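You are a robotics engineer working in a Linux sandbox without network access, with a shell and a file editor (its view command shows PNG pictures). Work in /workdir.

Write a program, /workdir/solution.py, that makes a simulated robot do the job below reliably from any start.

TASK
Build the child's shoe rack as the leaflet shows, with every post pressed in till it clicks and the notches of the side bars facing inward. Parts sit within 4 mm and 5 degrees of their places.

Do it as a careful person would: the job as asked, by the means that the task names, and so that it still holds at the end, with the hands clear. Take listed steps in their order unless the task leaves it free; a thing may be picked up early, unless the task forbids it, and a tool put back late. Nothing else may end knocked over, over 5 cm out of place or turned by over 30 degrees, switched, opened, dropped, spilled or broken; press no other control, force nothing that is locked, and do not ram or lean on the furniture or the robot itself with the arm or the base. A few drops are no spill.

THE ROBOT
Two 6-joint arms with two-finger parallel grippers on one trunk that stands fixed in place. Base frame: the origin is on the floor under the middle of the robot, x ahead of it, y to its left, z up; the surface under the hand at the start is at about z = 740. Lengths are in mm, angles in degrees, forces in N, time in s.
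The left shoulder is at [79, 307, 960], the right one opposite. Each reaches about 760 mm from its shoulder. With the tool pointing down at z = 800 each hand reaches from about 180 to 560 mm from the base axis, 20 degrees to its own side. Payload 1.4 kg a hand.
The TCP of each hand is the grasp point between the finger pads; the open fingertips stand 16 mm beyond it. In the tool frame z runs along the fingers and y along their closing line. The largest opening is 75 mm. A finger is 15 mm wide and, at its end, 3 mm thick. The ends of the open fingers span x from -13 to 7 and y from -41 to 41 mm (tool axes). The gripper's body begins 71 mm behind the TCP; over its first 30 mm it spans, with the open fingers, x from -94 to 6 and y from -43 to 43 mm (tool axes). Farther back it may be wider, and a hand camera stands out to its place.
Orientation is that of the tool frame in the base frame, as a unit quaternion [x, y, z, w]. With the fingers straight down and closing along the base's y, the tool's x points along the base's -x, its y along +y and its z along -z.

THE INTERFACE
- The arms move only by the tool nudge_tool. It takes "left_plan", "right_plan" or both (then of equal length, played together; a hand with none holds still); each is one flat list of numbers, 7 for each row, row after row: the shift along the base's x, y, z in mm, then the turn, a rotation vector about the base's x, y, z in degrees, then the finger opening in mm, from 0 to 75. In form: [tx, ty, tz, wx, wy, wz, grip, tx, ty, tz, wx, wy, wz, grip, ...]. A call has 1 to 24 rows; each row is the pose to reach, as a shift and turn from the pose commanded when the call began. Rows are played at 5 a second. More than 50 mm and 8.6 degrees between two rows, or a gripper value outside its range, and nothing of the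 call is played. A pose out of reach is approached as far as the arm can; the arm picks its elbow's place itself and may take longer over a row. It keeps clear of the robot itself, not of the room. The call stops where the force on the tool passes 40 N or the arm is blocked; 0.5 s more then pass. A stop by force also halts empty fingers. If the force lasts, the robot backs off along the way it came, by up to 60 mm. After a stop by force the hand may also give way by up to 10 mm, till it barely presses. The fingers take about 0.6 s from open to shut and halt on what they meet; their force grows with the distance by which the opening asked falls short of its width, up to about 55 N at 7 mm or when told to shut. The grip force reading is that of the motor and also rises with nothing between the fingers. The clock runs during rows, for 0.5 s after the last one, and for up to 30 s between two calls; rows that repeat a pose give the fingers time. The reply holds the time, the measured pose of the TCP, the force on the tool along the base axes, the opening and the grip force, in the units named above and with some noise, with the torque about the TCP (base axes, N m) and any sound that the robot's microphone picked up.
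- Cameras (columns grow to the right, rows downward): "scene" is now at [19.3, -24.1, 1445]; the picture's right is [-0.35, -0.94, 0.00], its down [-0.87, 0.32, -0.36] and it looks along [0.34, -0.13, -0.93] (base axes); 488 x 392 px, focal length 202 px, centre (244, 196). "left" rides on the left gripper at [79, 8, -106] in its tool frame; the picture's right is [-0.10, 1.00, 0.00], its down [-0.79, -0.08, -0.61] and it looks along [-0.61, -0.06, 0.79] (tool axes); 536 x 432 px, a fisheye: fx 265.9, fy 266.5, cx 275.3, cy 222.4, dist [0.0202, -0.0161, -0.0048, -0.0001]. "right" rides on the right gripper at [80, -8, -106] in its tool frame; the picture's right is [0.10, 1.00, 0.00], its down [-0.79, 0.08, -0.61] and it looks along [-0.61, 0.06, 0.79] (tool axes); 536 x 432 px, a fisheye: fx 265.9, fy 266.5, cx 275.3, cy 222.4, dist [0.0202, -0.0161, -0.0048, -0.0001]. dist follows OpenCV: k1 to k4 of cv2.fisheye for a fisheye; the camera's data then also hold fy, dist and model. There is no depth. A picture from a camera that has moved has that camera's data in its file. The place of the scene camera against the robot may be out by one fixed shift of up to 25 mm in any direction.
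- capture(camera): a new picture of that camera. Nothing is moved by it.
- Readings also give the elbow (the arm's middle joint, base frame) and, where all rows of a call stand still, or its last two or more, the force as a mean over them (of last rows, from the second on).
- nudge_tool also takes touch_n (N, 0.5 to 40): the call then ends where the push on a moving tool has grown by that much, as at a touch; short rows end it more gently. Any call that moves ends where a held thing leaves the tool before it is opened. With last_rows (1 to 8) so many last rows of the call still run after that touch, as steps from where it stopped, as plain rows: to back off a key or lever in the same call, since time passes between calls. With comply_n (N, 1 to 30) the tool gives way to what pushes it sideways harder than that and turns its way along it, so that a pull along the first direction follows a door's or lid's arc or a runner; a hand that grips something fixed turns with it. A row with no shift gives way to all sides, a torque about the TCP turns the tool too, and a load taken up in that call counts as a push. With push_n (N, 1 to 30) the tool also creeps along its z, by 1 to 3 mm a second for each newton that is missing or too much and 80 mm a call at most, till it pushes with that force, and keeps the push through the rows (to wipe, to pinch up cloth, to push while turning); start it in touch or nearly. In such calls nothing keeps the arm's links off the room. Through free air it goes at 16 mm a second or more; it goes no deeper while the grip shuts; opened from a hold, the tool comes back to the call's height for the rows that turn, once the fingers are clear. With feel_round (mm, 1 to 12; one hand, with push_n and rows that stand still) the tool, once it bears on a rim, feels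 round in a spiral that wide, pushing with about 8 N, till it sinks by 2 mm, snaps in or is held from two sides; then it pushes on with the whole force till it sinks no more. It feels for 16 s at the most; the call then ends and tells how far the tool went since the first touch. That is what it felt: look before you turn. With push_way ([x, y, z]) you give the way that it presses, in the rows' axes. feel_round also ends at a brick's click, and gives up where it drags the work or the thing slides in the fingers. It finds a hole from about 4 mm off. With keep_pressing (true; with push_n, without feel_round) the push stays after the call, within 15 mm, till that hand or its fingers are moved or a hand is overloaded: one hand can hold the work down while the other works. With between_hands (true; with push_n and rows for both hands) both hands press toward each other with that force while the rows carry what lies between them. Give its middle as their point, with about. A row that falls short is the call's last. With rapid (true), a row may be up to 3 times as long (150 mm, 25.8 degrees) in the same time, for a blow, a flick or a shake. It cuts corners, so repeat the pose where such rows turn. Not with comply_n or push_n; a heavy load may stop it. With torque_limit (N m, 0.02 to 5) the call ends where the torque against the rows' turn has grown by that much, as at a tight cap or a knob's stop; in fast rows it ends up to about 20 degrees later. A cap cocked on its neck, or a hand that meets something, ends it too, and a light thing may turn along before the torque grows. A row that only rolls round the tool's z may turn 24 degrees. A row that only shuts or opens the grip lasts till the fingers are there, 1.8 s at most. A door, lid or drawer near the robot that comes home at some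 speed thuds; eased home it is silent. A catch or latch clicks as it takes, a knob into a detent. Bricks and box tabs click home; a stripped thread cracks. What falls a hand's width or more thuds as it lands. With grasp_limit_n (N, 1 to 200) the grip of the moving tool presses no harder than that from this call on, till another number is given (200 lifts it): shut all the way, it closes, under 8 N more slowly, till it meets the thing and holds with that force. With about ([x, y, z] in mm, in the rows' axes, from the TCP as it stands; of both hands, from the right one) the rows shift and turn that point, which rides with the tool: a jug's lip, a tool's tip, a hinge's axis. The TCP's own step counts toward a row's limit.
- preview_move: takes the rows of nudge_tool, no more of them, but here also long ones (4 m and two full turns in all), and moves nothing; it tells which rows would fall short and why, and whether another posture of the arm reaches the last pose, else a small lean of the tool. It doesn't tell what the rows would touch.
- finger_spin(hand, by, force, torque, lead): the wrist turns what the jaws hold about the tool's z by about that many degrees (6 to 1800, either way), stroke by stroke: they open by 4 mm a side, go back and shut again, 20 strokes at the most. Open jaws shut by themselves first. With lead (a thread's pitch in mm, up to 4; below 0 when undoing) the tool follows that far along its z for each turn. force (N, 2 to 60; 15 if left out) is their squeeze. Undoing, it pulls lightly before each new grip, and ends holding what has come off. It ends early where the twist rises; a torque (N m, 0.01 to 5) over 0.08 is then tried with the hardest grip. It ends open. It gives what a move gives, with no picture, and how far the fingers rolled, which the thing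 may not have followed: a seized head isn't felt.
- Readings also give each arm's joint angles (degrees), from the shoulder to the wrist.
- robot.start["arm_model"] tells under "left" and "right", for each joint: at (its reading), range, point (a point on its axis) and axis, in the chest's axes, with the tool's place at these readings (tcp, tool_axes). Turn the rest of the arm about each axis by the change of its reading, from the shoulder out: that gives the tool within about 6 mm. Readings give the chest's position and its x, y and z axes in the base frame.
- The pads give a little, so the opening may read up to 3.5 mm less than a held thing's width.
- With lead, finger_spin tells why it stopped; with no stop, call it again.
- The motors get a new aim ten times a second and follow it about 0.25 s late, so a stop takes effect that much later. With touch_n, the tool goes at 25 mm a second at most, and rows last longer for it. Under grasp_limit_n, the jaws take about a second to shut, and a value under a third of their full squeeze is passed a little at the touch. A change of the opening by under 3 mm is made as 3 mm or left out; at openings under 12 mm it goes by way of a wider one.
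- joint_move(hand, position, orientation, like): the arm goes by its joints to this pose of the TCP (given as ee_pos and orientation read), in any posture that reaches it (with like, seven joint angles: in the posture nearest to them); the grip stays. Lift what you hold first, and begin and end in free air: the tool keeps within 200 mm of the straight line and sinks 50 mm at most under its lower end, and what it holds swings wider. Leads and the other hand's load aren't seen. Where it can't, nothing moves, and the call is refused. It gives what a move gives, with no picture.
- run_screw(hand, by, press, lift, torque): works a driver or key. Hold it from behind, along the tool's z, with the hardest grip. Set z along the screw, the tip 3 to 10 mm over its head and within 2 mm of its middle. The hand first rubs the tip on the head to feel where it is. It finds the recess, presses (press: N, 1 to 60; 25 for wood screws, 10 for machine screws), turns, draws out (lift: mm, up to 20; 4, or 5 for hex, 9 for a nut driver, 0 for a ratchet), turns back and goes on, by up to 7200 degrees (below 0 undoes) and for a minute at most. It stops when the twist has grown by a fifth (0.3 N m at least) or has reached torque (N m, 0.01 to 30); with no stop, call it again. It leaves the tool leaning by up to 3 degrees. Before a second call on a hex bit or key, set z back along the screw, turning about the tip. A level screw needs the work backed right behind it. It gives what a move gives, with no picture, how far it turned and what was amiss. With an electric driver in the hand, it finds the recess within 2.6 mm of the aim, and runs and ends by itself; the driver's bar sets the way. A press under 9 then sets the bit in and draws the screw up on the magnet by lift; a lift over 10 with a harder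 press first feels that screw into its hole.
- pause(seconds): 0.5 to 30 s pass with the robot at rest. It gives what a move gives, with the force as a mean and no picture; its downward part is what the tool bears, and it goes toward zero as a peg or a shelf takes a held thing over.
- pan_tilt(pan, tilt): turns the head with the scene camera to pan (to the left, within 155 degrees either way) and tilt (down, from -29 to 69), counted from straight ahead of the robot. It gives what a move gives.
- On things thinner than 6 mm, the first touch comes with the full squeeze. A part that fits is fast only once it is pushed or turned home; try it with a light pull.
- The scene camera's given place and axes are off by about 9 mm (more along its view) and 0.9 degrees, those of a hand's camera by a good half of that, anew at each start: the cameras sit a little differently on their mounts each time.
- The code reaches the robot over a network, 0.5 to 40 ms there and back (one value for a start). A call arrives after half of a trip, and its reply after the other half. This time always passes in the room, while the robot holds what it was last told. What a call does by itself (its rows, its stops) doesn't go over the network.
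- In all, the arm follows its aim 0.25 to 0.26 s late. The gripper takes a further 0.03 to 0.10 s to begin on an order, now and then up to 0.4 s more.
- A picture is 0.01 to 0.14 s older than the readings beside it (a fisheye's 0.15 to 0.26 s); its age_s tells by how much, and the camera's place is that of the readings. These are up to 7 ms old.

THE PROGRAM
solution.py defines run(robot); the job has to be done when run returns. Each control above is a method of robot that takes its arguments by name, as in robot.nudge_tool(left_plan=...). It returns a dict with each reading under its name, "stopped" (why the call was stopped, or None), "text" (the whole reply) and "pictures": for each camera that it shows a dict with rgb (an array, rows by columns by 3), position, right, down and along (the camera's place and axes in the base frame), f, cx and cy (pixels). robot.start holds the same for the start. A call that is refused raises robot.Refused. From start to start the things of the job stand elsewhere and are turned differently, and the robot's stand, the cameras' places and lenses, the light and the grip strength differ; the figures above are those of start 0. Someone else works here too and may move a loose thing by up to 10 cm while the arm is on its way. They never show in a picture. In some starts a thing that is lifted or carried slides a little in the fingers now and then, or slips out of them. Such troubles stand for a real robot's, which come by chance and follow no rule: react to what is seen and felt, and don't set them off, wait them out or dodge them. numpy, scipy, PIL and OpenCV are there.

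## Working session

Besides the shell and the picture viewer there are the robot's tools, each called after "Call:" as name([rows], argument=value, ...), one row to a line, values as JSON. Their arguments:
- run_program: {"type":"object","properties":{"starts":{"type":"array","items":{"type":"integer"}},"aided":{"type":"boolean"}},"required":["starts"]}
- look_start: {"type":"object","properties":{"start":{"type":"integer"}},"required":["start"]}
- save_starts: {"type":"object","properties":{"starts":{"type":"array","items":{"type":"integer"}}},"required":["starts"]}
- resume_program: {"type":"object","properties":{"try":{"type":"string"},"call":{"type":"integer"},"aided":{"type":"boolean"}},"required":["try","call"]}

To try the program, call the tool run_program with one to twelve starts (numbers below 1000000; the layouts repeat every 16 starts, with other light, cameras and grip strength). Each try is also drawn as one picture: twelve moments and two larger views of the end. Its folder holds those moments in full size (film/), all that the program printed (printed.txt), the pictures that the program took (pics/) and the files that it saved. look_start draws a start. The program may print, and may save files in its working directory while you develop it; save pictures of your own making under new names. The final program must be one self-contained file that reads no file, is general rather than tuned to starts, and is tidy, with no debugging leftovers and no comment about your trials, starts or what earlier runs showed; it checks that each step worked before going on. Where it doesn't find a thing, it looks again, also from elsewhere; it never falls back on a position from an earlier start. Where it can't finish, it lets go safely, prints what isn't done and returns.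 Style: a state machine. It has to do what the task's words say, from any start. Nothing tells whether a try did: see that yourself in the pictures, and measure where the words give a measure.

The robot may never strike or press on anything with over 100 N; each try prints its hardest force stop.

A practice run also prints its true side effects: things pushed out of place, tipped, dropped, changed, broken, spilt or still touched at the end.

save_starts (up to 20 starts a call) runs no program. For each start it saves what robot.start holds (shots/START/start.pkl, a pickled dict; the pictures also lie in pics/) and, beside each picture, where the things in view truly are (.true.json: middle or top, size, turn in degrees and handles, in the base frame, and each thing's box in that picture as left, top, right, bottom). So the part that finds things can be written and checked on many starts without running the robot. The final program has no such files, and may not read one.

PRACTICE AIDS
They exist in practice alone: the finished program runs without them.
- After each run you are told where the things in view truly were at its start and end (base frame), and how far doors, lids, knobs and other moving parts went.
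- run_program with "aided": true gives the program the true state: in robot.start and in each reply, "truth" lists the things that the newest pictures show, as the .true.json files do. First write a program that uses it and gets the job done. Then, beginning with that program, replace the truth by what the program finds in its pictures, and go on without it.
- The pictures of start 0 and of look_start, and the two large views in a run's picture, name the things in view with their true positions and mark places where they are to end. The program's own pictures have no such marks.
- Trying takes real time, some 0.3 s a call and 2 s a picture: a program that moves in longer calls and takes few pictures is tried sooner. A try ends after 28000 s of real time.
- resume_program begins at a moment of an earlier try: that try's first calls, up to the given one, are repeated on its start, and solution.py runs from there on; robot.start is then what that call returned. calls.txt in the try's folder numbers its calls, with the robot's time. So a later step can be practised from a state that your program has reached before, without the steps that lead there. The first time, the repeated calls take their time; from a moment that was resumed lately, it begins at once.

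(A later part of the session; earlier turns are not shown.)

```bash
cd /workdir; cat > src/d_sight.py <<'E'
# ---------------------------------------------------------------- pictures

def stand_out(rgb, colour):
    """A number for each pixel that is high on things of the colour and low round them."""
    r, g, b = rgb[..., 0], rgb[..., 1], rgb[..., 2]
    if colour == "teal":
        return 3 * (g - r) / (g + r + 30)
    if colour == "orange":
        return 3 * (r - g) / (g + r + 30)
    if colour == "wood":
        return 0.6 * np.log(g + 20) + 2 * (r - b) / (r + b + 60)
    if colour == "silver":
        return np.log(np.minimum(r, 0.5 * (r + b)) + 20)
    return -1.4 * np.log(np.maximum(np.maximum(r, g), b) + 20)


def sample(image, uv):
    flat = uv.astype(np.float32).reshape(len(uv), -1, 2)
    values = cv2.remap(image, flat[..., 0], flat[..., 1], cv2.INTER_LINEAR, borderMode=cv2.BORDER_REPLICATE)
    return values.reshape(uv.shape[:-1] + image.shape[2:])


class View:
    """One picture with its lens. Points are given in the camera's axes."""

    def __init__(self, name, picture):
        self.name, self.rgb = name, picture["rgb"].astype(np.float32)
        self.focal = np.array([picture["f"], picture.get("fy", picture["f"])])
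        self.centre = np.array([picture["cx"], picture["cy"]]) - 0.5
        self.bend = np.r_[picture["dist"][::-1], 1] if picture.get("model") == "fisheye" else None
        axes = np.array([picture["right"], picture["down"], picture["along"]]).T
        self.given = pose(Rotation.from_matrix(axes).as_matrix(), picture["position"])
        self.open = np.zeros(self.rgb.shape[:2], np.uint8)
        self.open[5:-5, 5:-5] = 1
        self.signals = {}

    def pixels(self, P):
        if self.bend is None:
            return P[..., :2] / np.maximum(P[..., 2:], 1e-3) * self.focal + self.centre
        radius = norm(P[..., :2]) + 1e-9
        angle = np.arctan2(radius, P[..., 2])
        bent = angle * np.polyval(self.bend, np.minimum(angle ** 2, 1.6))
        return P[..., :2] * (bent / radius)[..., None] * self.focal + self.centre

    def cover(self, mask, points, grow):
        """Clears the mask where the hull of the points is seen."""
        hull = cv2.convexHull(np.clip(self.pixels(points), -2000, 2000).astype(np.int32))
        cv2.fillConvexPoly(mask, hull, 0)
        cv2.polylines(mask, [hull], True, 0, 2 * grow)

    def cover_hand(self, mount, opening):
        """Leaves out the rim of the fisheye and what the camera's own gripper hides."""
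        rows, columns = np.indices(self.open.shape)
        self.open[(np.hypot(columns - self.centre[0], rows - self.centre[1]) > 262) | (rows > self.centre[1] + 72)] = 0
        for side, (a, b) in itertools.product((-1, 1), zip(FINGER, FINGER[1:])):
            corners = [(x, side * (opening / 2 + y), z) for z, thickness, _, back in (a, b)
                       for x in (back, FINGER_FRONT) for y in (0, thickness)]
            self.cover(self.open, apply(inv(mount), corners), 5)

    def shows(self, P, mask=None):
        mask = self.open if mask is None else mask
        uv = np.clip(self.pixels(P) + 0.5, 0, np.array(mask.shape[::-1]) - 1).astype(int)
        return mask[uv[..., 1], uv[..., 0]] > 0

    def signal(self, colour):
        if colour not in self.signals:
            self.signals[colour] = cv2.GaussianBlur(stand_out(self.rgb, colour), (0, 0), 1.0)
        return self.signals[colour]

    def linearise(self, X, points, out):
        """For outline points of a thing at X: pixels, outward normals, and how the pixels move with its twist."""
        P, R = apply(X, points), X[:3, :3]
        uv = self.pixels(P)
        shift = np.stack([(self.pixels(P + 0.01 * axis) - uv) / 0.01 for axis in R.T], -1)
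        moves = np.concatenate([shift, np.cross(points[:, None], shift)], -1)
        along = (shift @ np.cross(out, points - inv(X)[:3, 3])[..., None])[..., 0]
        normal = unit(along[:, ::-1] * [1, -1])
        normal *= np.sign(np.sum(normal * (shift @ out[..., None])[..., 0], 1))[:, None]
        return uv, normal, moves

    def edges(self, uv, normal, colour, reach):
        """How far out along each normal the colour ends, and whether it does so within reach."""
        def profile(offsets):
            line = uv[:, None] + offsets[..., None] * normal[:, None]
            return sum(sample(self.rgb, line + k * normal[:, None, ::-1] * [1, -1]) for k in (-1, 0, 1)) / 3
        steps = np.arange(-reach.max() - 3, reach.max() + 3, 0.5)
        fall = -2 * gaussian_filter1d(stand_out(profile(steps[None]), colour), 1.6, axis=1, order=1)
        peak = (fall >= maximum_filter(fall, (1, 3))) & (np.abs(steps) <= reach[:, None]) & (fall > 0.08)
        best = np.argmax(peak * (np.minimum(fall, 0.25) * np.exp(-0.5 * (steps / reach[:, None]) ** 2) + 0.2 * fall), 1)
        offset = steps[best]
        near = profile(offset[:, None] + np.arange(-2, 2.1, 0.5))
        step = near[:, :1] - near[:, -1:]
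        inside = np.sum((near - near[:, -1:]) * step, 2) / (np.sum(step ** 2, 2) + 1e-3)
        return offset + np.clip(np.clip(inside, -0.2, 1.2).sum(1) / 2 - 2.25, -1, 1), peak.any(1)


class Fit:
    """A thing's pose in a camera's axes, what the picture tells about it, and the share of its outline that was met."""

    def __init__(self, X, information, slope, share, count):
        self.pose, self.information, self.slope, self.share, self.count = X, information, slope, share, count


class Sight:
    """Lays the outlines of the things over the edges in a picture, and finds things that are not known."""

    def __init__(self, belief):
        self.belief = belief
        self.random = np.random.default_rng(0)

    def view(self, name, picture):
        view = View(name, picture)
        if name in HANDS:
            view.cover_hand(self.belief.mounts[name], self.belief.opening[name])
        else:
            self.belief.mounts[name] = view.given
        return view

    def surroundings(self, view, thing):
        """The other things and the arms that may stand in the way, in the camera's axes."""
        back = inv(self.belief.camera(view.name))
        things = [(t.kind, back @ self.belief.where(t)) for t in self.belief.known() if t is not thing]
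        arms = np.vstack([self.belief.arm(hand) for hand in HANDS if hand != view.name])
        return things, moved_balls(back, arms) + [0, 0, 0, 3]

    @staticmethod
    def unhidden(points, beside, colour, things, arms):
        """Which points are in plain view, with nothing of like colour behind the points beside them."""
        rays, far = unit(np.vstack([points, beside])), np.tile(norm(points), 2)
        outer = np.arange(len(rays)) >= len(points)
        depth = cast_balls(arms, np.zeros(3), rays).min(1)
        bad = (depth < far) | (outer & np.isfinite(depth) & (colour == "black"))
        for kind, X in things:
            eye, turned_rays = inv(X)[:3, 3], rays @ X[:3, :3]
            near = np.flatnonzero(np.isfinite(cast_balls(kind.shape.ball[None] + [0, 0, 0, 4], eye, turned_rays)))
            if len(near):
                depth = kind.shape.cast(eye, turned_rays[near])
                alike = np.isfinite(depth) & (kind.colour == colour)
                if colour == "black":
                    alike |= kind.shape.shows_hole(eye, turned_rays[near])
                bad[near] |= (depth < far[near] - 0.5) | (outer[near] & alike)
        return ~bad.reshape(2, -1).any(0)

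    def outline(self, view, kind, X, surroundings):
        points, out = kind.shape.outline(inv(X)[:3, 3], view.focal[0])
        P = apply(X, points)
        pixel = out @ X[:3, :3].T * norm(P)[:, None] / view.focal[0]
        keep = np.flatnonzero(view.shows(P))
        keep = keep[self.unhidden((P - pixel)[keep], (P + 3 * pixel)[keep], kind.colour, *surroundings)]
        return points[keep], out[keep]

    def search(self, view, kind, X, doubt, points, out):
        """Tries poses within the doubt for the best contrast across the outline."""
        every = max(1, len(points) // 100)
        uv, normal, moves = view.linearise(X, points[::every], out[::every])
        root = np.linalg.cholesky(doubt)
        _, sizes, ways = np.linalg.svd((normal[:, None] @ moves)[:, 0] @ root / np.sqrt(len(uv)), full_matrices=False)
        if sizes[0] < 1.2:
            return X
        signal, best = view.signal(kind.colour), np.zeros(6)
        for width in (2.8 * (sizes > 0.8), np.minimum(1, 2.5 / sizes) * (sizes > 0.8)):
            count = int(np.clip(np.prod(np.maximum(1, width * sizes)), 40, 12000))
            tries = best + width * np.vstack([np.zeros(6), self.random.uniform(-1, 1, (count, 6))])
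            there = uv + (tries @ ways @ root.T @ moves.reshape(-1, 6).T).reshape(len(tries), -1, 2)
            contrast = np.clip(sample(signal, there - 2.5 * normal) - sample(signal, there + 2.5 * normal), -0.1, 0.5)
            best = tries[np.argmax(contrast.mean(1) - 0.002 * np.sum(tries ** 2, 1))]
        return X @ twist(root @ ways.T @ best)

    def fit(self, view, kind, start, doubt, surroundings):
        """The pose near start at which the outline meets the picture's edges; None if too little of it is in view."""
        doubt = doubt + spread(0.05, 0.02)
        points, out = self.outline(view, kind, start, surroundings)
        if len(points) < 12:
            return None
        X = self.search(view, kind, start, doubt, points, out)
        soft = kind.colour == "silver"
        prior = np.zeros((7, 7))
        prior[:6, :6], prior[6, 6] = np.linalg.inv(doubt), 0.3 if soft else 3
        H = None
        for _ in range(3):
            points, out = self.outline(view, kind, X, surroundings)
            if len(points) < 12:
                return None
            uv, normal, moves = view.linearise(X, points, out)
            J = np.c_[(normal[:, None] @ moves)[:, 0], np.ones(len(uv))]
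            unsure = np.linalg.inv(prior + (J.T @ J / len(J) if H is None else H / 20))
            reach = np.clip(1.5 + soft + 1.5 * np.sqrt(np.sum(J @ unsure * J, 1)), 2, 18)
            offset, found = view.edges(uv, normal, kind.colour, reach)
            x, away = np.zeros(7), np.r_[local(start, X), 0]
            for scale in (2, 1, 0.5, 0, 0):
                residual = offset - J @ x
                weight = found * 4 * min(1, 80 / len(J)) / (1 + (residual / (0.7 + soft + scale * reach / 3)) ** 2) ** 2
                H = J.T @ (weight[:, None] * J)
                x = np.linalg.solve(H + prior, J.T @ (weight * offset) - prior @ away)
            X = X @ twist(x[:6])
        residual = offset - J @ x
        information = H[:6, :6] - np.outer(H[6, :6], H[6, :6]) / (H[6, 6] + prior[6, 6])
        floor = spread([0.9, 0.9, 0.3], 0.15) if soft else spread(0.15, 0.3 / kind.length / DEG)
        blunt = np.linalg.inv(np.eye(6) + information @ floor)
        share = np.mean(found & (np.abs(residual) < 1.2 + soft))
        return Fit(X, blunt @ information, -blunt @ J[:, :6].T @ (weight * residual), share, len(J))

    def follow(self, view, thing):
        """Refines a known thing's pose, and counts whether it was seen or missed."""
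        belief = self.belief
        X = inv(belief.camera(view.name)) @ belief.where(thing)
        doubt = belief.doubt(thing, belief.camera_moves(view.name))
        fit = self.fit(view, thing.kind, X, doubt, self.surroundings(view, thing))
        if fit and fit.share > 0.5:
            belief.observe_thing(view.name, thing, fit)
            thing.seen, thing.misses = thing.seen + 1, 0
            if thing.kind in BARS and not thing.built and abs(thing.side) < 2:
                self.tell_side(view, thing, fit.pose)
        elif fit and fit.count > 25 and fit.share < 0.35:
            thing.misses += 1
        return fit

    def follow_all(self, view, things):
        """Follows the things, the largest in the picture first, since they steady the camera's pose for the rest."""
        back = inv(self.belief.camera(view.name))

        def prominence(thing):
            balls = moved_balls(back @ self.belief.where(thing), thing.kind.balls)
            return np.sum(view.shows(balls[:, :3]) * np.sqrt(balls[:, 3]) / norm(balls[:, :3])) * (1 - 0.7 * thing.kind.round)
        return {thing: self.follow(view, thing) for thing in sorted(things, key=prominence, reverse=True)}

    def tell_side(self, view, bar, X):
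        """Weighs on which side a bar's notches are, by which way round its faces explain the shading better."""
        grid = np.stack(np.meshgrid(np.arange(-8, 8.1, 1), np.arange(-52, 52.1, 1.3), [32.5]), -1).reshape(-1, 3)
        P = apply(X, grid)
        P = P[view.shows(P)]
        P = P[self.unhidden(P, P, None, *self.surroundings(view, bar))]
        if len(P) < 500:
            return
        shade, left_over = np.log(sample(view.rgb, view.pixels(P)[None])[0].max(1) + 20), []
        for T in (X, X @ turn("z", 180)):
            eye, rays = inv(T)[:3, 3], unit(P) @ T[:3, :3]
            hit = eye + rays * np.minimum(bar.kind.shape.cast(eye, rays), 1e4)[:, None]
            face = np.select([norm(hit) > 200, hit[:, 2] > 33.6, np.abs(hit[:, 0]) > 9.1, np.abs(hit[:, 2] - 19) < 0.1,
                              np.abs(hit[:, 0] + 6) < 0.1], range(5), 5)
            means = np.bincount(face, shade) / np.maximum(np.bincount(face), 1)
            left_over.append(np.mean((shade - means[face]) ** 2))
        bar.side += np.log(left_over[1] / left_over[0]) * len(P) / len(grid)
        if bar.side < 0:
            bar.side = -bar.side
            self.belief.turn_round(bar)

    def from_above(self, view, height, xs, ys):
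        """Pixels of a level grid over the table, and its points in the camera's axes."""
        grid = np.stack(np.meshgrid(xs, ys, [TABLE + height], indexing="ij"), -1)[:, :, 0]
        P = apply(inv(self.belief.camera(view.name)), grid)
        return view.pixels(P), P

    def bare(self, view, thing=None):
        """Mask of the pixels that no known thing and no arm accounts for."""
        mask, (things, arms) = view.open.copy(), self.surroundings(view, thing)
        for kind, X in things:
            points = apply(X, kind.shape.points)
            if view.shows(points).any():
                view.cover(mask, points, 2)
        for x, y, z, r in arms[arms[:, 2] > arms[:, 3]]:
            view.cover(mask, apply(aligned(UP, unit([x, y, z])), RING * r) + [x, y, z], 1)
        return mask

    def candidates(self, view, kind, far_edge, thing=None):
        """Places and headings on the table at which a blob of the kind's colour and size lies, the clearest first."""
        cell = 2.5 if kind.round else 4.0
        xs, ys = np.arange(100, far_edge, cell), np.arange(-700, 700, cell)
        uv, P = self.from_above(view, 12 if kind.round else 24, xs, ys)
        usable = view.shows(P, self.bare(view, thing)) & (norm(P) < (1100 if view.name == "scene" else 560))
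        if usable.sum() < 500:
            return []
        values = sample(view.signal(kind.colour), uv)
        values = np.clip(values - np.median(values[usable]), -0.2, 0.8) * usable.astype(np.float32)
        offsets = np.arange(-int((kind.length + kind.breadth) / 2 / cell) - 5, 1) * cell
        offsets = np.stack(np.meshgrid(*[np.r_[offsets, -offsets[-2::-1]]] * 2, indexing="ij"), -1)
        headings, responses = np.arange(0, 180, 2 if kind is RAIL else 5), []
        for angle in headings:
            beyond = (np.abs(offsets @ turn("z", angle)[:2, :2]) - [kind.length / 2, kind.breadth / 2]).max(2)
            inner, ring = (beyond < 0) * 1.0, (np.abs(beyond - 9) < 5) * 1.0
            responses.append(cv2.filter2D(values, -1, inner / inner.sum() - ring / ring.sum(), borderType=cv2.BORDER_CONSTANT))
        best, which = np.max(responses, 0), np.argmax(responses, 0)
        peaks = np.argwhere((best == maximum_filter(best, int(44 / cell))) & (best > 0.17))
        return [(xs[i], ys[j], headings[which[i, j]]) for i, j in sorted(peaks, key=lambda p: -best[tuple(p)])[:8]]

    def locate(self, view, thing, x, y, angle):
        """The best fit of the thing, lying in any of its ways, near a place on the table; with its pose."""
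        belief, kind, fits = self.belief, thing.kind, []
        back, surroundings = inv(belief.camera(view.name)), self.surroundings(view, thing)
        for rest in kind.rests:
            frame = at(x, y, TABLE) @ turn("z", angle)
            A = adjoint(inv(frame @ rest)) @ belief.camera_moves(view.name)
            doubt = np.linalg.inv(np.linalg.inv(A @ belief.P @ A.T) + np.linalg.inv(spread(4, 1)))
            doubt += carried(self.lying_doubt(kind, 9), frame, frame @ rest)
            fit = self.fit(view, kind, back @ frame @ rest, doubt, surroundings)
            if fit and fit.count > 30:
                fits.append((fit.share - 0.08 * (rest is not kind.rests[0]), fit, frame @ rest))
            if fits and fits[0][0] > 0.85:
                break
        return max(fits, key=lambda f: f[0], default=(0, None, None))

    @staticmethod
    def lying_doubt(kind, mm):
        height = 5 if kind.round else 0.2
        return spread([mm, mm, height], [0.1, 0.08 * height + 0.1, min(8, 0.8 * mm / kind.length / DEG)])

    def discover(self, view, kinds, far_edge):
        """Looks for the things of these kinds that have no pose."""
        belief = self.belief
        for kind in kinds:
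            missing = [t for t in belief.of(kind) if t.pose is None]
            for x, y, angle in self.candidates(view, kind, far_edge) if missing else []:
                score, fit, T = self.locate(view, missing[0], x, y, angle)
                if score > 0.6 and not self.taken(kind, belief.camera(view.name) @ fit.pose):
                    thing = missing.pop(0)
                    belief.put(thing, T, carried(self.lying_doubt(kind, 40), at(x, y, TABLE) @ turn("z", angle), T))
                    belief.observe_thing(view.name, thing, fit)
                    if kind is BLOCK:
                        for post, hole in zip(belief.of(POST), BLOCK_HOLES):
                            belief.put(post, thing.pose @ at(*hole, POST_MIDDLE), spread([0.4, 0.4, 0.3], 0.6), thing)
                    self.follow_all(view, belief.group(thing))
                if not missing:
                    break

    def taken(self, kind, T):
        """Whether a known thing already fills the place."""
        points = apply(T, kind.balls[:, :3])
        return any(np.mean(t.kind.shape.distance(apply(inv(self.belief.where(t)), points)) < 4) > 0.15
                   for t in self.belief.known())

    def back_of_table(self, view):
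        """Where the window begins, where the leaflet stands before it, and how far to the left the leaflet goes."""
        def step(profile, places):
            rise = gaussian_filter1d(profile, 2.0, order=1)
            return places[np.argmax(rise >= 0.6 * rise.max()) + 2]
        x, y = self.belief.shelf.pose[:2, 3]
        xs, ys = np.arange(x + 90, x + 340, 2.5), np.arange(y - 330, y + 600, 2.5)
        light = sample(view.signal("silver"), self.from_above(view, 0, xs, ys)[0])
        window = step(np.quantile(light[:, ys > y + 150], 0.4, axis=1), xs)
        leaflet = step(np.quantile(light[:, ys < y - 100], 0.3, axis=1), xs)
        strip = light[(xs > leaflet + 5) & (xs < leaflet + 35)][:, ys < y + 100]
        return window, leaflet, step(np.median(strip, 0)[::-1], ys[ys < y + 100][::-1])

    def find_fingers(self, hand, views):
        """Measures how the camera sits on its hand from the open fingers, which stay put in all its pictures."""
        view, edges = views[0], finger_edges()
        images = [cv2.GaussianBlur(np.sqrt(v.rgb + 10), (0, 0), 0.8) for v in views]
        slopes = [(cv2.Sobel(image, -1, 1, 0) / 8, cv2.Sobel(image, -1, 0, 1) / 8) for image in images]

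        def strength(uv, normal, used):
            return np.mean([np.minimum(norm(sample(dx, uv) * normal[..., :1] + sample(dy, uv) * normal[..., 1:]), 0.8)
                            for dx, dy in used], 0)
        points, tangents = edges.reshape(-1, 3), np.gradient(edges, axis=1).reshape(-1, 3)
        start = inv(MOUNTS[hand])
        out = unit(np.cross(tangents, points - MOUNTS[hand][:3, 3]))
        normal = view.linearise(start, points, out)[1]
        shifts = np.array(list(itertools.product(np.arange(-9, 9.1, 0.9), np.arange(-9, 9.1, 0.9), range(-20, 21, 2))))
        uv = view.pixels(apply(start, points[::3]) + shifts[:, None])
        X = shifted(start, shifts[np.minimum(strength(uv, normal[::3], slopes[:3]), 0.45).mean(1).argmax()])
        for reach in (3, 2.5, 2, 1.5, 1.5):
            uv, normal, moves = view.linearise(X, points, out)
            steps = np.arange(-reach, reach + 0.01, 0.125)
            profile = strength(uv[:, None] + steps[:, None] * normal[:, None], normal[:, None], slopes)
            offset = steps[profile.argmax(1)]
            weight = (np.abs(offset) < reach) * (profile.max(1) > 0.2) / (1 + (3 * offset / reach) ** 2)
            J = (normal[:, None] @ moves)[:, 0] @ adjoint(inv(X))
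            H, prior = J.T @ (weight[:, None] * J), np.linalg.inv(spread(10, 0.35))
            x = np.linalg.solve(H + prior, J.T @ (weight * offset) + prior @ local(inv(start), inv(X)))
            X = twist(x) @ X
        if weight.mean() > 0.3:
            blunt = np.linalg.inv(np.eye(6) + H @ spread([0.2, 0.2, 0.5], 0.1))
            self.belief.observe_mount(hand, inv(X), blunt @ H, blunt @ J.T @ (weight * (offset - J @ x)))
        return weight.mean() > 0.3
E
cat > dev/common.py <<'E'
import sys,pickle,subprocess,importlib,time,json,os
sys.path[:0]=['/workdir','/workdir/dev']
subprocess.run([sys.executable,'/workdir/build.py','/workdir/dev/lib.py'],check=True)
from lib import *
import lib
from mont import mont
np.set_printoptions(precision=2,suppress=True,linewidth=200)
def overlay(sight,view,things=None,s=2,fits=None):
    b=sight.belief; img=cv2.resize((255*(view.rgb/255)**.8)[:,:,::-1].astype(np.uint8),None,fx=s,fy=s,interpolation=cv2.INTER_CUBIC)
    for t in things or b.known():
        X=inv(b.camera(view.name))@b.where(t); P,o=sight.outline(view,t.kind,X,sight.surroundings(view,t))
        for u in (view.pixels(apply(X,P))+.5)*s-.5: cv2.circle(img,tuple(np.round(u*16).astype(int)),14,(255,0,255),-1,cv2.LINE_AA,4)
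        if t.kind in BARS:
            u=(view.pixels(apply(X,[[0,0,34],[22,0,34]]))*s).astype(int); cv2.line(img,tuple(u[0]),tuple(u[1]),(0,255,255),2)
        if fits and fits.get(t):
            u=(view.pixels(apply(X,P.mean(0) if len(P) else np.zeros(3)))*s).astype(int); cv2.putText(img,'%d'%(100*fits[t].share),tuple(u),0,.5,(0,255,0),1)
    return img
NAMES={'bottom shelf':SHELF,'rack post':POST,'rack rail':RAIL,'middle side bar':MIDDLE_BAR,'top side bar':TOP_BAR}
def errors(b,truth):
    out=[]
    for tr in truth:
        k=NAMES.get(tr['name']); c=[t for t in b.known() if t.kind is k]
        if k is None: continue
        if not c: out.append((tr['name'],None,None)); continue
        d=[apply(b.where(t),k.shape.ball[:3]*(k is not SHELF)+[0,0,13*(k is SHELF)])-tr['centre'] for t in c]; i=np.argmin(norm(np.array(d)))
        out.append((tr['name'],d[i],c[i]))
    return out
E
cat > dev/t20.py <<'E'
from common import *
ims=[]
for s in range(16):
    st=pickle.load(open(f'../shots/{s}/start.pkl','rb')); b=Belief(st); sg=Sight(b)
    for h in HANDS: b.moved(h,np.array(st[h+'_joint angles'])[JOINTS]*DEG,np.zeros(6),75)
    t0=time.time(); v=sg.view('scene',st['pictures']['scene']); sg.discover(v,[SHELF,BLOCK],800)
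    tr=json.load(open(f'../shots/{s}/pics/000_scene.true.json'))['things']
    e=errors(b,tr); f=sg.follow_all(v,b.known())
    print(s,'%.1fs'%(time.time()-t0),[ (n[-5:],d) for n,d,t in e if n=='bottom shelf'],np.mean([d for n,d,t in e if n=='rack post' and d is not None] or [0],0),sg.back_of_table(v) if b.shelf.pose is not None else '',[sg.find_fingers(h,[View(h,st['pictures'][h])]) for h in HANDS],[between(MOUNTS[h],b.mounts[h])[:3] for h in HANDS])
    img=overlay(sg,v,fits=f)
    for h in HANDS:
        for x in moved_balls(inv(b.camera('scene')),b.arm(h)):
            if x[2]>60: u=v.pixels(x[:3])*2; cv2.circle(img,tuple(u.astype(int)),int(2*x[3]*202/x[2]),(0,255,0),1)
    ims.append(img)
mont([ims[i] for i in(0,3,7,11)],'../v/a.png',2,.8)
E
cd dev; python t20.py | sed 's/np.float64//g; s/array//g'
```

```text
0 0.5s [('shelf', ([0.3 , 0.13, 0.  ]))] [ 0.81  1.89 -0.01] ((551.5137841765356), (489.01378417653564), (-172.57910731108626)) [np.True_, np.True_] [([-7.59, -1.08,  5.5 ]), ([ 2.18, -0.97,  5.95])]
1 0.5s [('shelf', ([19.52, 12.02,  0.  ]))] [25.57  4.9   0.01] ((622.9749725848395), (565.4749725848395), (-155.3782931683151)) [np.True_, np.True_] [([ 0.85,  0.19, -8.86]), ([-7.01,  1.18,  8.54])]
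2 0.6s [('shelf', ([ 6.33, -6.39,  0.01]))] [ -11.87 -695.47    0.02] ((559.2490282505537), (504.24902825055364), (-36.76479949438493)) [np.True_, np.True_] [([-5.  ,  3.76,  4.22]), ([ 3.44,  4.53, -6.76])]
3 0.6s [('shelf', ([10.76, -2.24,  0.  ]))] [-219.43  337.03    0.  ] ((706.1805892218863), (558.6805892218863), (-206.75658999805506)) [np.True_, np.True_] [([3.82, 2.5 , 5.45]), ([-9.78,  2.74,  8.19])]
4 0.9s [('shelf', ([-8.34, -4.11, -0.04]))] [-10.99  -2.67   0.11] ((688.663728049103), (586.163728049103), (-204.70617034837625)) [np.True_, np.True_] [([ 3.88,  3.16, -8.59]), ([-1.03,  3.32,  7.48])]
5 0.8s [('shelf', ([-8.29,  3.33, -0.04]))] [-12.47   7.7    0.04] ((537.4437529219103), (479.9437529219104), (-113.24069670572544)) [np.True_, np.True_] [([ 2.  ,  1.95, -7.71]), ([-4.3 ,  3.13,  3.54])]
6 0.8s [('shelf', ([-22.58,  22.28,  -0.07]))] [12.53 14.89  0.1 ] ((676.8263636759388), (784.3263636759388), (-153.71555279007663)) [np.True_, np.True_] [([ 6.34,  5.5 , -3.27]), ([-1.88, -4.39, 13.59])]
7 0.7s [('shelf', ([ -4.78, -10.26,   0.  ]))] [ -22.1  -701.03    0.  ] ((603.2414009836625), (518.2414009836606), (-135.0508726254838)) [np.True_, np.True_] [([ -0.51,   1.35, -10.23]), ([-3.65,  3.37, -0.68])]
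8 0.6s [('shelf', ([-32.42, -14.51,  -0.01]))] [  2.5  -24.98   0.05] ((613.9612194459679), (648.9612194459679), (-161.9335221311896)) [np.True_, np.True_] [([-0.51,  4.97,  2.36]), ([ 6.92, -1.84, -8.3 ])]
9 0.6s [('shelf', ([ 4.62, -6.25, -0.05]))] [ 3.39 -3.87  0.11] ((651.6176099787607), (571.6176099787607), (-122.90503686858256)) [np.True_, np.True_] [([1.56, 0.84, 2.14]), ([-7.99, -0.91,  6.11])]
10 0.6s [('shelf', ([-21.97, -18.21,  -0.07]))] [-18.23 -16.4    0.24] ((588.7128244950534), (518.7128244950534), (5.537946564973254)) [np.True_, np.True_] [([-1.04,  0.43,  0.65]), ([ 4.19,  2.36, -7.72])]
11 0.6s [('shelf', ([-22.23,  -3.05,  -0.04]))] [-25.97  -2.07   0.03] ((678.9658444513478), (548.9658444513478), (-257.4322967651717)) [np.True_, np.True_] [([ 0.86, -0.16, -8.17]), ([4.19, 3.12, 0.35])]
12 0.6s [('shelf', ([15.55,  2.41, -0.  ]))] [ -25.32 -597.95   -0.  ] ((582.4822266533592), (504.9822266533593), (-20.312652224826365)) [np.True_, np.True_] [([  5.72,  -1.22, -11.86]), ([-8.33, -3.68,  8.38])]
13 0.5s [('shelf', ([13.78, 20.11, -0.  ]))] 0.0 ((715.5487422054794), (793.0487422054794), (-244.0255410740042)) [np.True_, np.True_] [([-0.48,  2.46,  5.11]), ([2.37, 2.63, 8.17])]
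14 0.6s [('shelf', ([-34.22,  -8.07,  -0.04]))] [ 3.92 -2.35  0.06] ((619.7610950831306), (512.2610950831306), (-125.53217737530542)) [np.True_, np.True_] [([ 1.31,  4.46, -3.59]), ([ 3.82, -0.28,  0.99])]
15 0.6s [('shelf', ([  4.85, -14.36,   0.  ]))] [ -76.79 -667.78   -0.  ] ((616.038399298095), (551.038399298095), (-38.74826044698705)) [np.True_, np.True_] [([ 0.22, -0.01,  3.43]), ([-3.99, -0.04, -3.97])]
```

View /workdir/v/a.png

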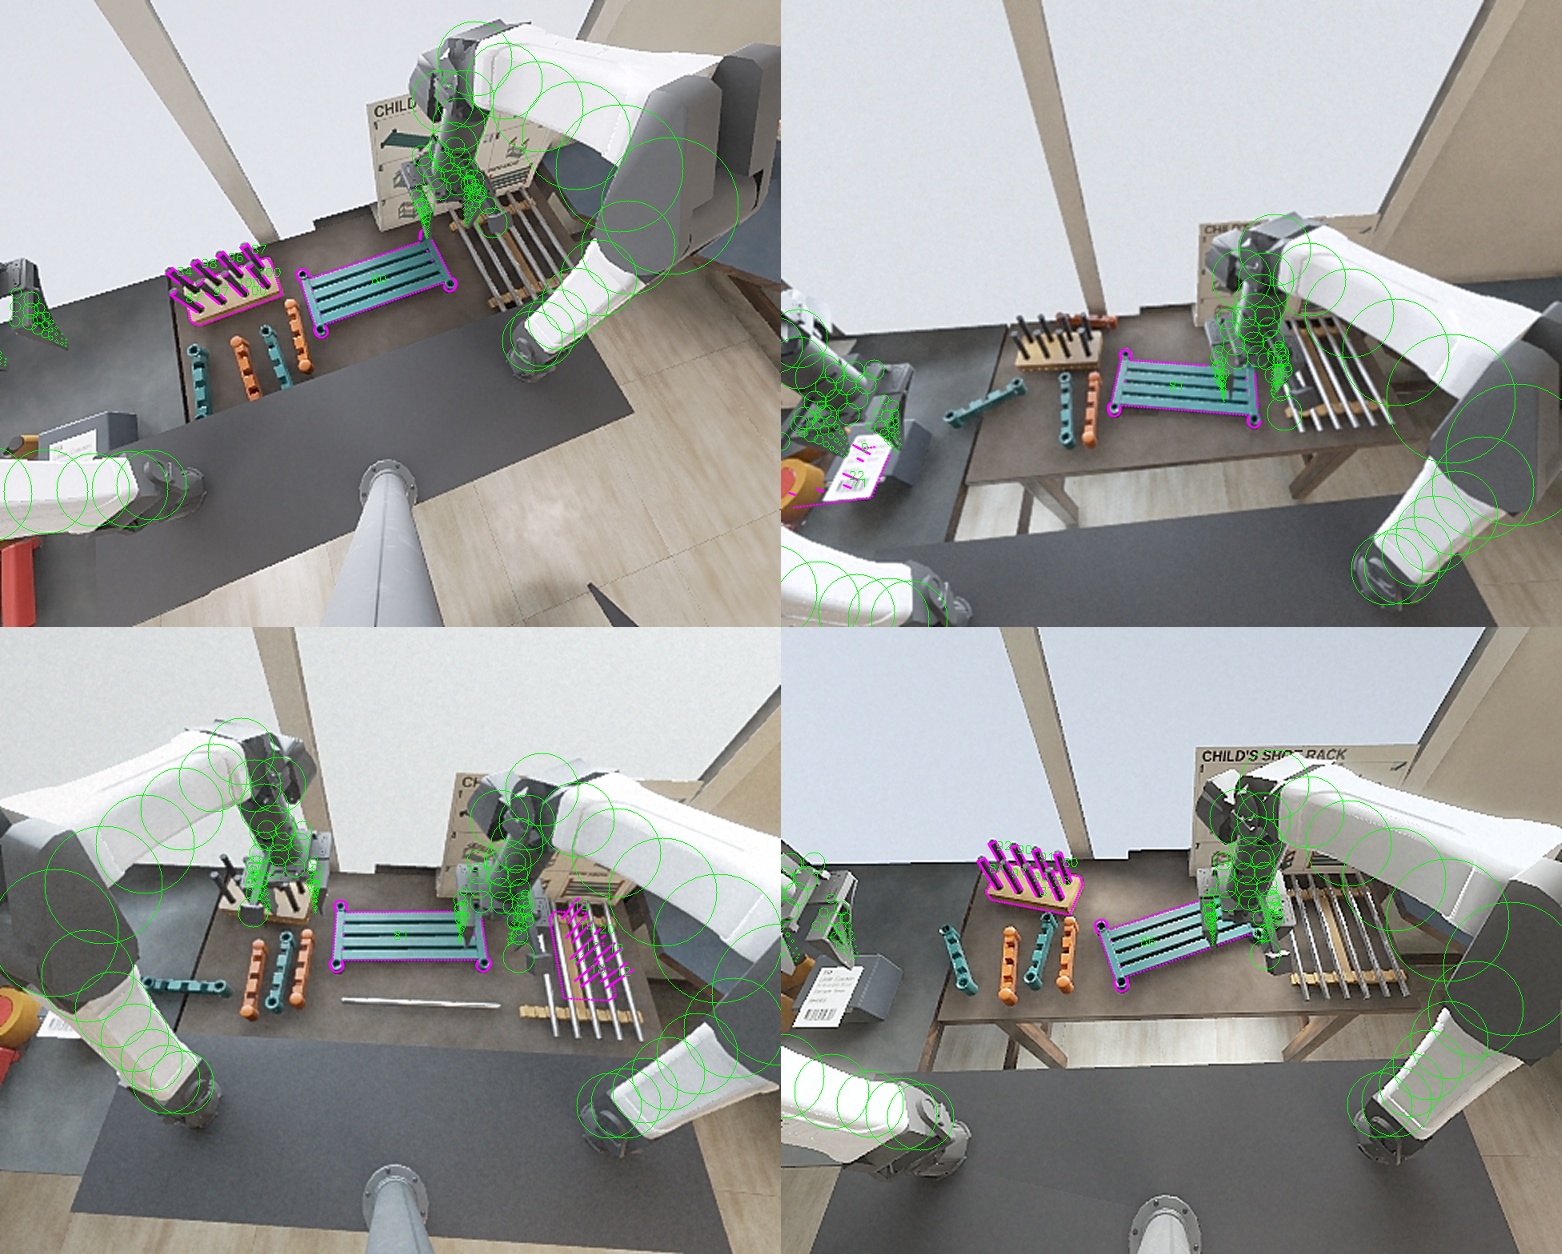

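```bash
cd /workdir; python - <<'E'
import re
p='src/d_sight.py'; s=open(p).read()
s=s.replace('return 0.6 * np.log(g + 20) + 2 * (r - b) / (r + b + 60)','return 0.7 * np.log(np.maximum(r - b, 0) + 30) + 0.3 * np.log(g + 20)')
a=s.index('    def discover('); b=s.index('    def taken(')
s=s[:a]+'''    def discover(self, view, kinds, far_edge):
        """Looks for the things of these kinds that have no pose."""
        belief = self.belief
        for kind in kinds:
            missing = [t for t in belief.of(kind) if t.pose is None]
            for place in self.candidates(view, kind, far_edge) if missing else []:
                thing = missing[0]
                score, fit, T = self.locate(view, thing, *place)
                if score < (0.45 if kind is BLOCK else 0.65) or self.taken(kind, belief.camera(view.name) @ fit.pose):
                    continue
                belief.put(thing, T, carried(self.lying_doubt(kind, 40), at(*place[:2], TABLE) @ turn("z", place[2]), T))
                belief.observe_thing(view.name, thing, fit)
                if kind is BLOCK and not self.stock(view, thing):
                    continue
                self.follow_all(view, belief.group(thing))
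                missing.pop(0)
                if not missing:
                    break

    def stock(self, view, block):
        """Stands the posts in the block; where the picture doesn't show them, it was no block."""
        belief, shares = self.belief, []
        for post, hole in zip(belief.of(POST), BLOCK_HOLES):
            belief.put(post, block.pose @ at(*hole, POST_MIDDLE), spread([0.4, 0.4, 0.3], 0.6), block)
        for post in belief.of(POST):
            X = inv(belief.camera(view.name)) @ post.pose
            fit = self.fit(view, POST, X, spread(1, 0.3), self.surroundings(view, post))
            shares.append(fit.share if fit else 0)
        if np.mean(shares) < 0.55:
            for thing in belief.group(block):
                belief.lose(thing)
        return block.pose is not None

'''+s[b:]
open(p,'w').write(s)
E
cd dev; python t20.py | sed 's/np.float64//g; s/array//g' | cut -c1-90
cat > t21.py <<'E'
from common import *
def run(s,show=False,verbose=True):
    st=pickle.load(open(f'../runs/012_start{s}/start.pkl','rb')); L=pickle.load(open(f'../runs/012_start{s}/log.pkl','rb'))
    b=Belief(st); sg=Sight(b); Q={}; views={h:[] for h in HANDS}; ims=[]; truth={}
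    for h in HANDS: b.moved(h,np.array(st[h+'_joint angles'])[JOINTS]*DEG,np.zeros(6),75)
    for t in st['truth']: truth[(t['name'],tuple(t['centre']))]=t
    pics=[e for e in L if e['kind']=='pic']
    for h in HANDS: sg.find_fingers(h,[View(h,e['pic']) for e in pics if e['h']==h][:4])
    if verbose: print([between(MOUNTS[h],b.mounts[h])*[1,1,1,57,57,57] for h in HANDS])
    for e in L:
        if e['kind']=='move':
            b.moved(e['h'],e['q'],np.clip((e['aims'][-1]-e['q'])/(np.array([.15,.6,.5,.6,.5,.4])*DEG),-1,1),75); continue
        for t in e['truth']: truth[(t['name'],tuple(t['centre']))]=t
        t0=time.time(); v=sg.view(e['h'],e['pic']); C0=b.camera(v.name); P0=b.camera_moves(v.name); A=adjoint(inv(C0))@(P0-(b.thing_moves(b.shelf) if b.shelf.pose is not None else 0)); S0=np.sqrt(np.diag(A@b.P@A.T)); X0=inv(C0)@(b.shelf.pose if b.shelf.pose is not None else np.eye(4))
        f=sg.follow_all(v,b.known()); t1=time.time()
        if v.name=='scene': sg.discover(v,[SHELF,BLOCK],800); sv=v; wall=sg.back_of_table(v); print(np.array(wall))
        else: sg.discover(v,[MIDDLE_BAR,TOP_BAR,RAIL],wall[0]+10)
        X1=inv(b.camera(v.name))@b.shelf.pose; U=np.array([1,1,1,57.3,57.3,57.3])
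        if verbose: print(v.name[0],'%.1f %.1f'%(t1-t0,time.time()-t1),'inn',local(inv(X0),inv(X1))*U,'sd',S0*U,' '.join('%s%d'%(t.kind.name[0],100*x.share) for t,x in f.items() if x),[round(t.side,1) for t in b.of(*BARS)])
        ims.append(overlay(sg,v,fits=f))
    print('wall',np.array(sg.back_of_table(sv)),'found',len(b.known()))
    for n,d,t in sorted(errors(b,truth.values()),key=lambda x:x[0]): print('   ',n,d, '%.1f'%heading(t.pose[:3,:3]@t.kind.axis) if t else '',end='')
    print()
    for h in HANDS: print(h,(b.errors[h]/DEG).reshape(4,6))
    return ims
if __name__=='__main__':
    ims=run(int(sys.argv[1])); mont([ims[int(i)] for i in sys.argv[2:]],'../v/a.png',2,.75)
E
python t21.py 9 1 2 3 5 9 14 | sed 's/np.float64//g; s/array//g'
```

```text
0 0.6s [('shelf', ([ 0.19, -0.17, -0.  ]))] [ 0.72  1.51 -0.  ] ((551.40588647377), (488.9
1 0.7s [('shelf', ([21.34, 13.27,  0.01]))] 0.0 ((626.4592703941764), (563.9592703941764),
2 0.8s [('shelf', None)] [-16.29  -4.55   0.06]  [np.True_, np.True_] [([-5.  ,  3.76,  4.
3 0.5s [('shelf', ([10.58, -2.05,  0.  ]))] 0.0 ((705.2014935627437), (560.2014935627437),
4 0.6s [('shelf', ([-11.06,  -5.79,  -0.05]))] [-13.71  -4.47   0.14] ((686.3776486007852)
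5 0.7s [('shelf', ([-2.16,  8.5 , -0.04]))] [-7.08 12.5   0.04] ((543.4538429155366), (485
6 0.6s [('shelf', ([-23.49,  22.16,  -0.07]))] [11.57 14.74  0.11] ((676.2489019795238), (
7 0.5s [('shelf', ([-5.82, -4.86, -0.  ]))] 0.0 ((604.01549274939), (536.51549274939), (-7
8 0.8s [('shelf', ([ -5.46, -14.7 ,   0.  ]))] 0.0 ((638.6336421164344), (676.133642116434
9 1.0s [('shelf', ([-5.78, -9.38, -0.05]))] [-7.57 -7.09  0.12] ((642.2670660126959), (564
10 0.9s [('shelf', ([-14.37,  -8.77,  -0.07]))] [-10.44  -6.72   0.21] ((597.2329058268136
11 0.8s [('shelf', ([-26.45,  -4.8 ,  -0.04]))] [  9.02 -13.31   0.07] ((676.3508663174607
12 1.0s [('shelf', ([11.77,  3.38,  0.  ]))] 0.0 ((575.7145274678313), (503.2145274678313)
13 0.7s [('shelf', ([ 5.9 , 21.89, -0.  ]))] 0.0 ((706.2903565077792), (786.2903565077792)
14 0.7s [('shelf', ([-33.91,  -7.54,  -0.04]))] [ 4.03 -1.7   0.06] ((619.7290916590816), 
15 0.9s [('shelf', ([ -0.33, -16.98,  -0.01]))] [  3.33 -18.29   0.02] ((606.3910343223728
[([ 2.43,  0.19,  0.96,  0.01,  0.  , -0.27]), ([-7.79, -0.63,  5.07,  0.01, -0.08,  0.02])]
[654.   596.5  -18.37]
s 0.0 0.7 inn [-379.72  408.59  634.16   -0.53   58.66   88.83] sd [16.  16.  16.   0.7  0.7  0.7]  [0.0, 0.0, 0.0, 0.0]
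l 0.2 1.6 inn [6.81 9.46 0.6  2.27 1.02 0.42] sd [15.48 12.48 12.86  2.85  2.4   2.52] p79 p91 p96 p94 p100 p100 p96 s72 [(0.5), 0.0, (0.8), (1.1)]
l 0.3 1.1 inn [-2.04 -3.26 -1.92 -0.33  0.01  0.76] sd [2.47 3.02 2.22 0.42 0.31 0.3 ] s82 p72 t83 m91 t89 p100 p100 p100 p100 p100 p91 p100 [(1.4), (0.6), (2.3), (2.0)]
l 0.2 0.8 inn [ 0.84  0.91 -4.58  0.1   0.59 -0.16] sd [1.59 1.57 1.82 0.3  0.36 0.32] s87 t87 [(1.4), (0.6), (2.3), (2.0)]
l 0.3 0.7 inn [-0.89  0.62  0.92 -0.29  0.02  0.34] sd [1.28 1.16 1.52 0.38 0.26 0.29] s57 p84 t74 m87 r93 r98 t76 p75 p100 p100 p93 p100 p100 p92 p94 [(1.7), (0.6), (2.3), (2.0)]
l 0.2 0.7 inn [-1.19 -0.77 -2.21  0.04  0.43  0.08] sd [1.39 1.36 1.09 0.31 0.29 0.32] s84 t93 p68 m95 p90 p97 p100 p100 r90 [(1.7), (0.6), (2.3), (2.0)]
l 0.3 0.6 inn [-0.31  0.05  0.16 -0.04  0.37  0.11] sd [1.19 1.41 1.34 0.28 0.3  0.3 ] s64 m93 t97 t95 p96 p86 r100 p28 [(2.0), (0.6), (2.3), (2.0)]
l 0.3 0.8 inn [-0.01 -0.22 -0.92 -0.   -0.04  0.17] sd [0.96 1.42 0.96 0.4  0.24 0.24] s65 p60 t74 m85 p89 p100 p95 p87 r73 t80 r70 p100 p30 [(2.0), (0.6), (2.3), (2.0)]
l 0.3 0.7 inn [ 1.61 -0.16  0.77 -0.32 -0.26 -0.35] sd [1.19 1.2  1.27 0.3  0.24 0.23] s64 p57 m77 t80 m100 t97 p87 p75 p96 p88 p100 p96 p94 r100 r89 [(2.0), (1.5), (2.3), (2.0)]
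r 0.2 0.8 inn [ 3.24 -2.65 -2.37 -1.6  -0.77  0.82] sd [ 8.04  8.7  10.82  2.84  2.4   2.5 ] s71 t87 m84 t85 r94 r89 [(2.0), (1.5), (2.3), (2.0)]
r 0.4 0.0 inn [ 1.83 -2.89  0.31  0.28  0.16 -0.14] sd [1.94 1.6  1.4  0.41 0.3  0.28] s73 p86 t85 m77 t68 m80 r91 r97 r89 r96 r91 r91 p100 p100 [(2.0), (2.0), (2.3), (2.0)]
r 0.2 0.0 inn [ 0.87  1.   -2.28  0.05 -0.39 -0.  ] sd [1.16 1.63 1.68 0.3  0.35 0.32] s95 t100 [(2.0), (2.0), (2.3), (2.0)]
r 0.3 0.0 inn [-0.02  0.09 -0.29 -0.    0.22 -0.21] sd [1.19 1.06 1.38 0.37 0.25 0.26] s78 t78 m81 t70 m78 r93 r92 r90 r82 r79 p100 p100 p90 [(2.0), (2.0), (2.3), (2.0)]
r 0.2 0.0 inn [ 0.05 -0.04 -1.34 -0.13 -0.35  0.02] sd [1.23 1.34 1.1  0.3  0.29 0.32] s67 p92 r91 r86 r87 p100 t100 [(2.0), (2.0), (2.3), (2.0)]
r 0.2 0.0 inn [ 0.56  1.53 -1.77 -0.02 -0.32 -0.06] sd [1.17 1.35 1.32 0.24 0.29 0.31] s93 t95 m91 r88 r97 r92 r87 [(2.0), (2.0), (2.3), (2.0)]
r 0.3 0.0 inn [-0.64  0.88 -1.31  0.15  0.18 -0.39] sd [0.84 1.48 0.95 0.4  0.23 0.24] s67 p75 r90 r89 r91 t94 m58 r83 p100 p100 [(2.0), (2.0), (2.3), (2.0)]
r 0.2 0.0 inn [-1.24  0.4  -2.68 -0.46 -0.16 -0.01] sd [1.22 1.23 1.21 0.3  0.23 0.23] s93 p91 r96 r94 r94 r97 r98 r98 p76 [(2.0), (2.0), (2.3), (2.0)]
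wall [647.06 592.06 -10.89] found 20
    bottom shelf [ 3.03  7.6  -0.18] 106.7    middle side bar [-4.65  9.3  -0.18] -79.1    middle side bar [-1.45  7.67  0.06] -175.9    rack post [-3.66 11.51  0.36] 96.6    rack post [-2.05 11.27  0.38] 156.7    rack post [-1.67 10.21  0.24] 20.2    rack post [-1.1   9.96  0.31] -50.9    rack post [-2.63 11.79  0.4 ] -141.6    rack rail [ 9.34  6.48 -1.07] 0.8    rack rail [ 9.05  6.13 -0.99] 0.7    rack rail [ 9.21  5.84 -3.38] 0.6    rack rail [ 9.33  4.4  -3.69] 0.7    rack rail [ 8.82  4.23 -2.72] 0.6    rack rail [ 9.94  3.48 -3.  ] 0.6    top side bar [-2.35  8.39  0.44] 5.5    top side bar [-0.22  7.93  0.11] -179.2
left [[-0.5   0.57 -0.76  1.39  2.38  0.06]
 [ 0.18  0.12  0.05  0.19  0.12  0.23]
 [ 0.    0.05  0.11  0.69  0.61  0.  ]
 [-0.    0.   -0.   -0.   -0.   -0.  ]]
right [[ 0.31 -0.01 -0.69 -0.83 -0.86  0.44]
 [ 0.17  0.18  0.02  0.1   0.13  0.19]
 [ 0.    0.07  0.1   0.72  0.49  0.  ]
 [-0.   -0.01 -0.    0.   -0.   -0.  ]]
```

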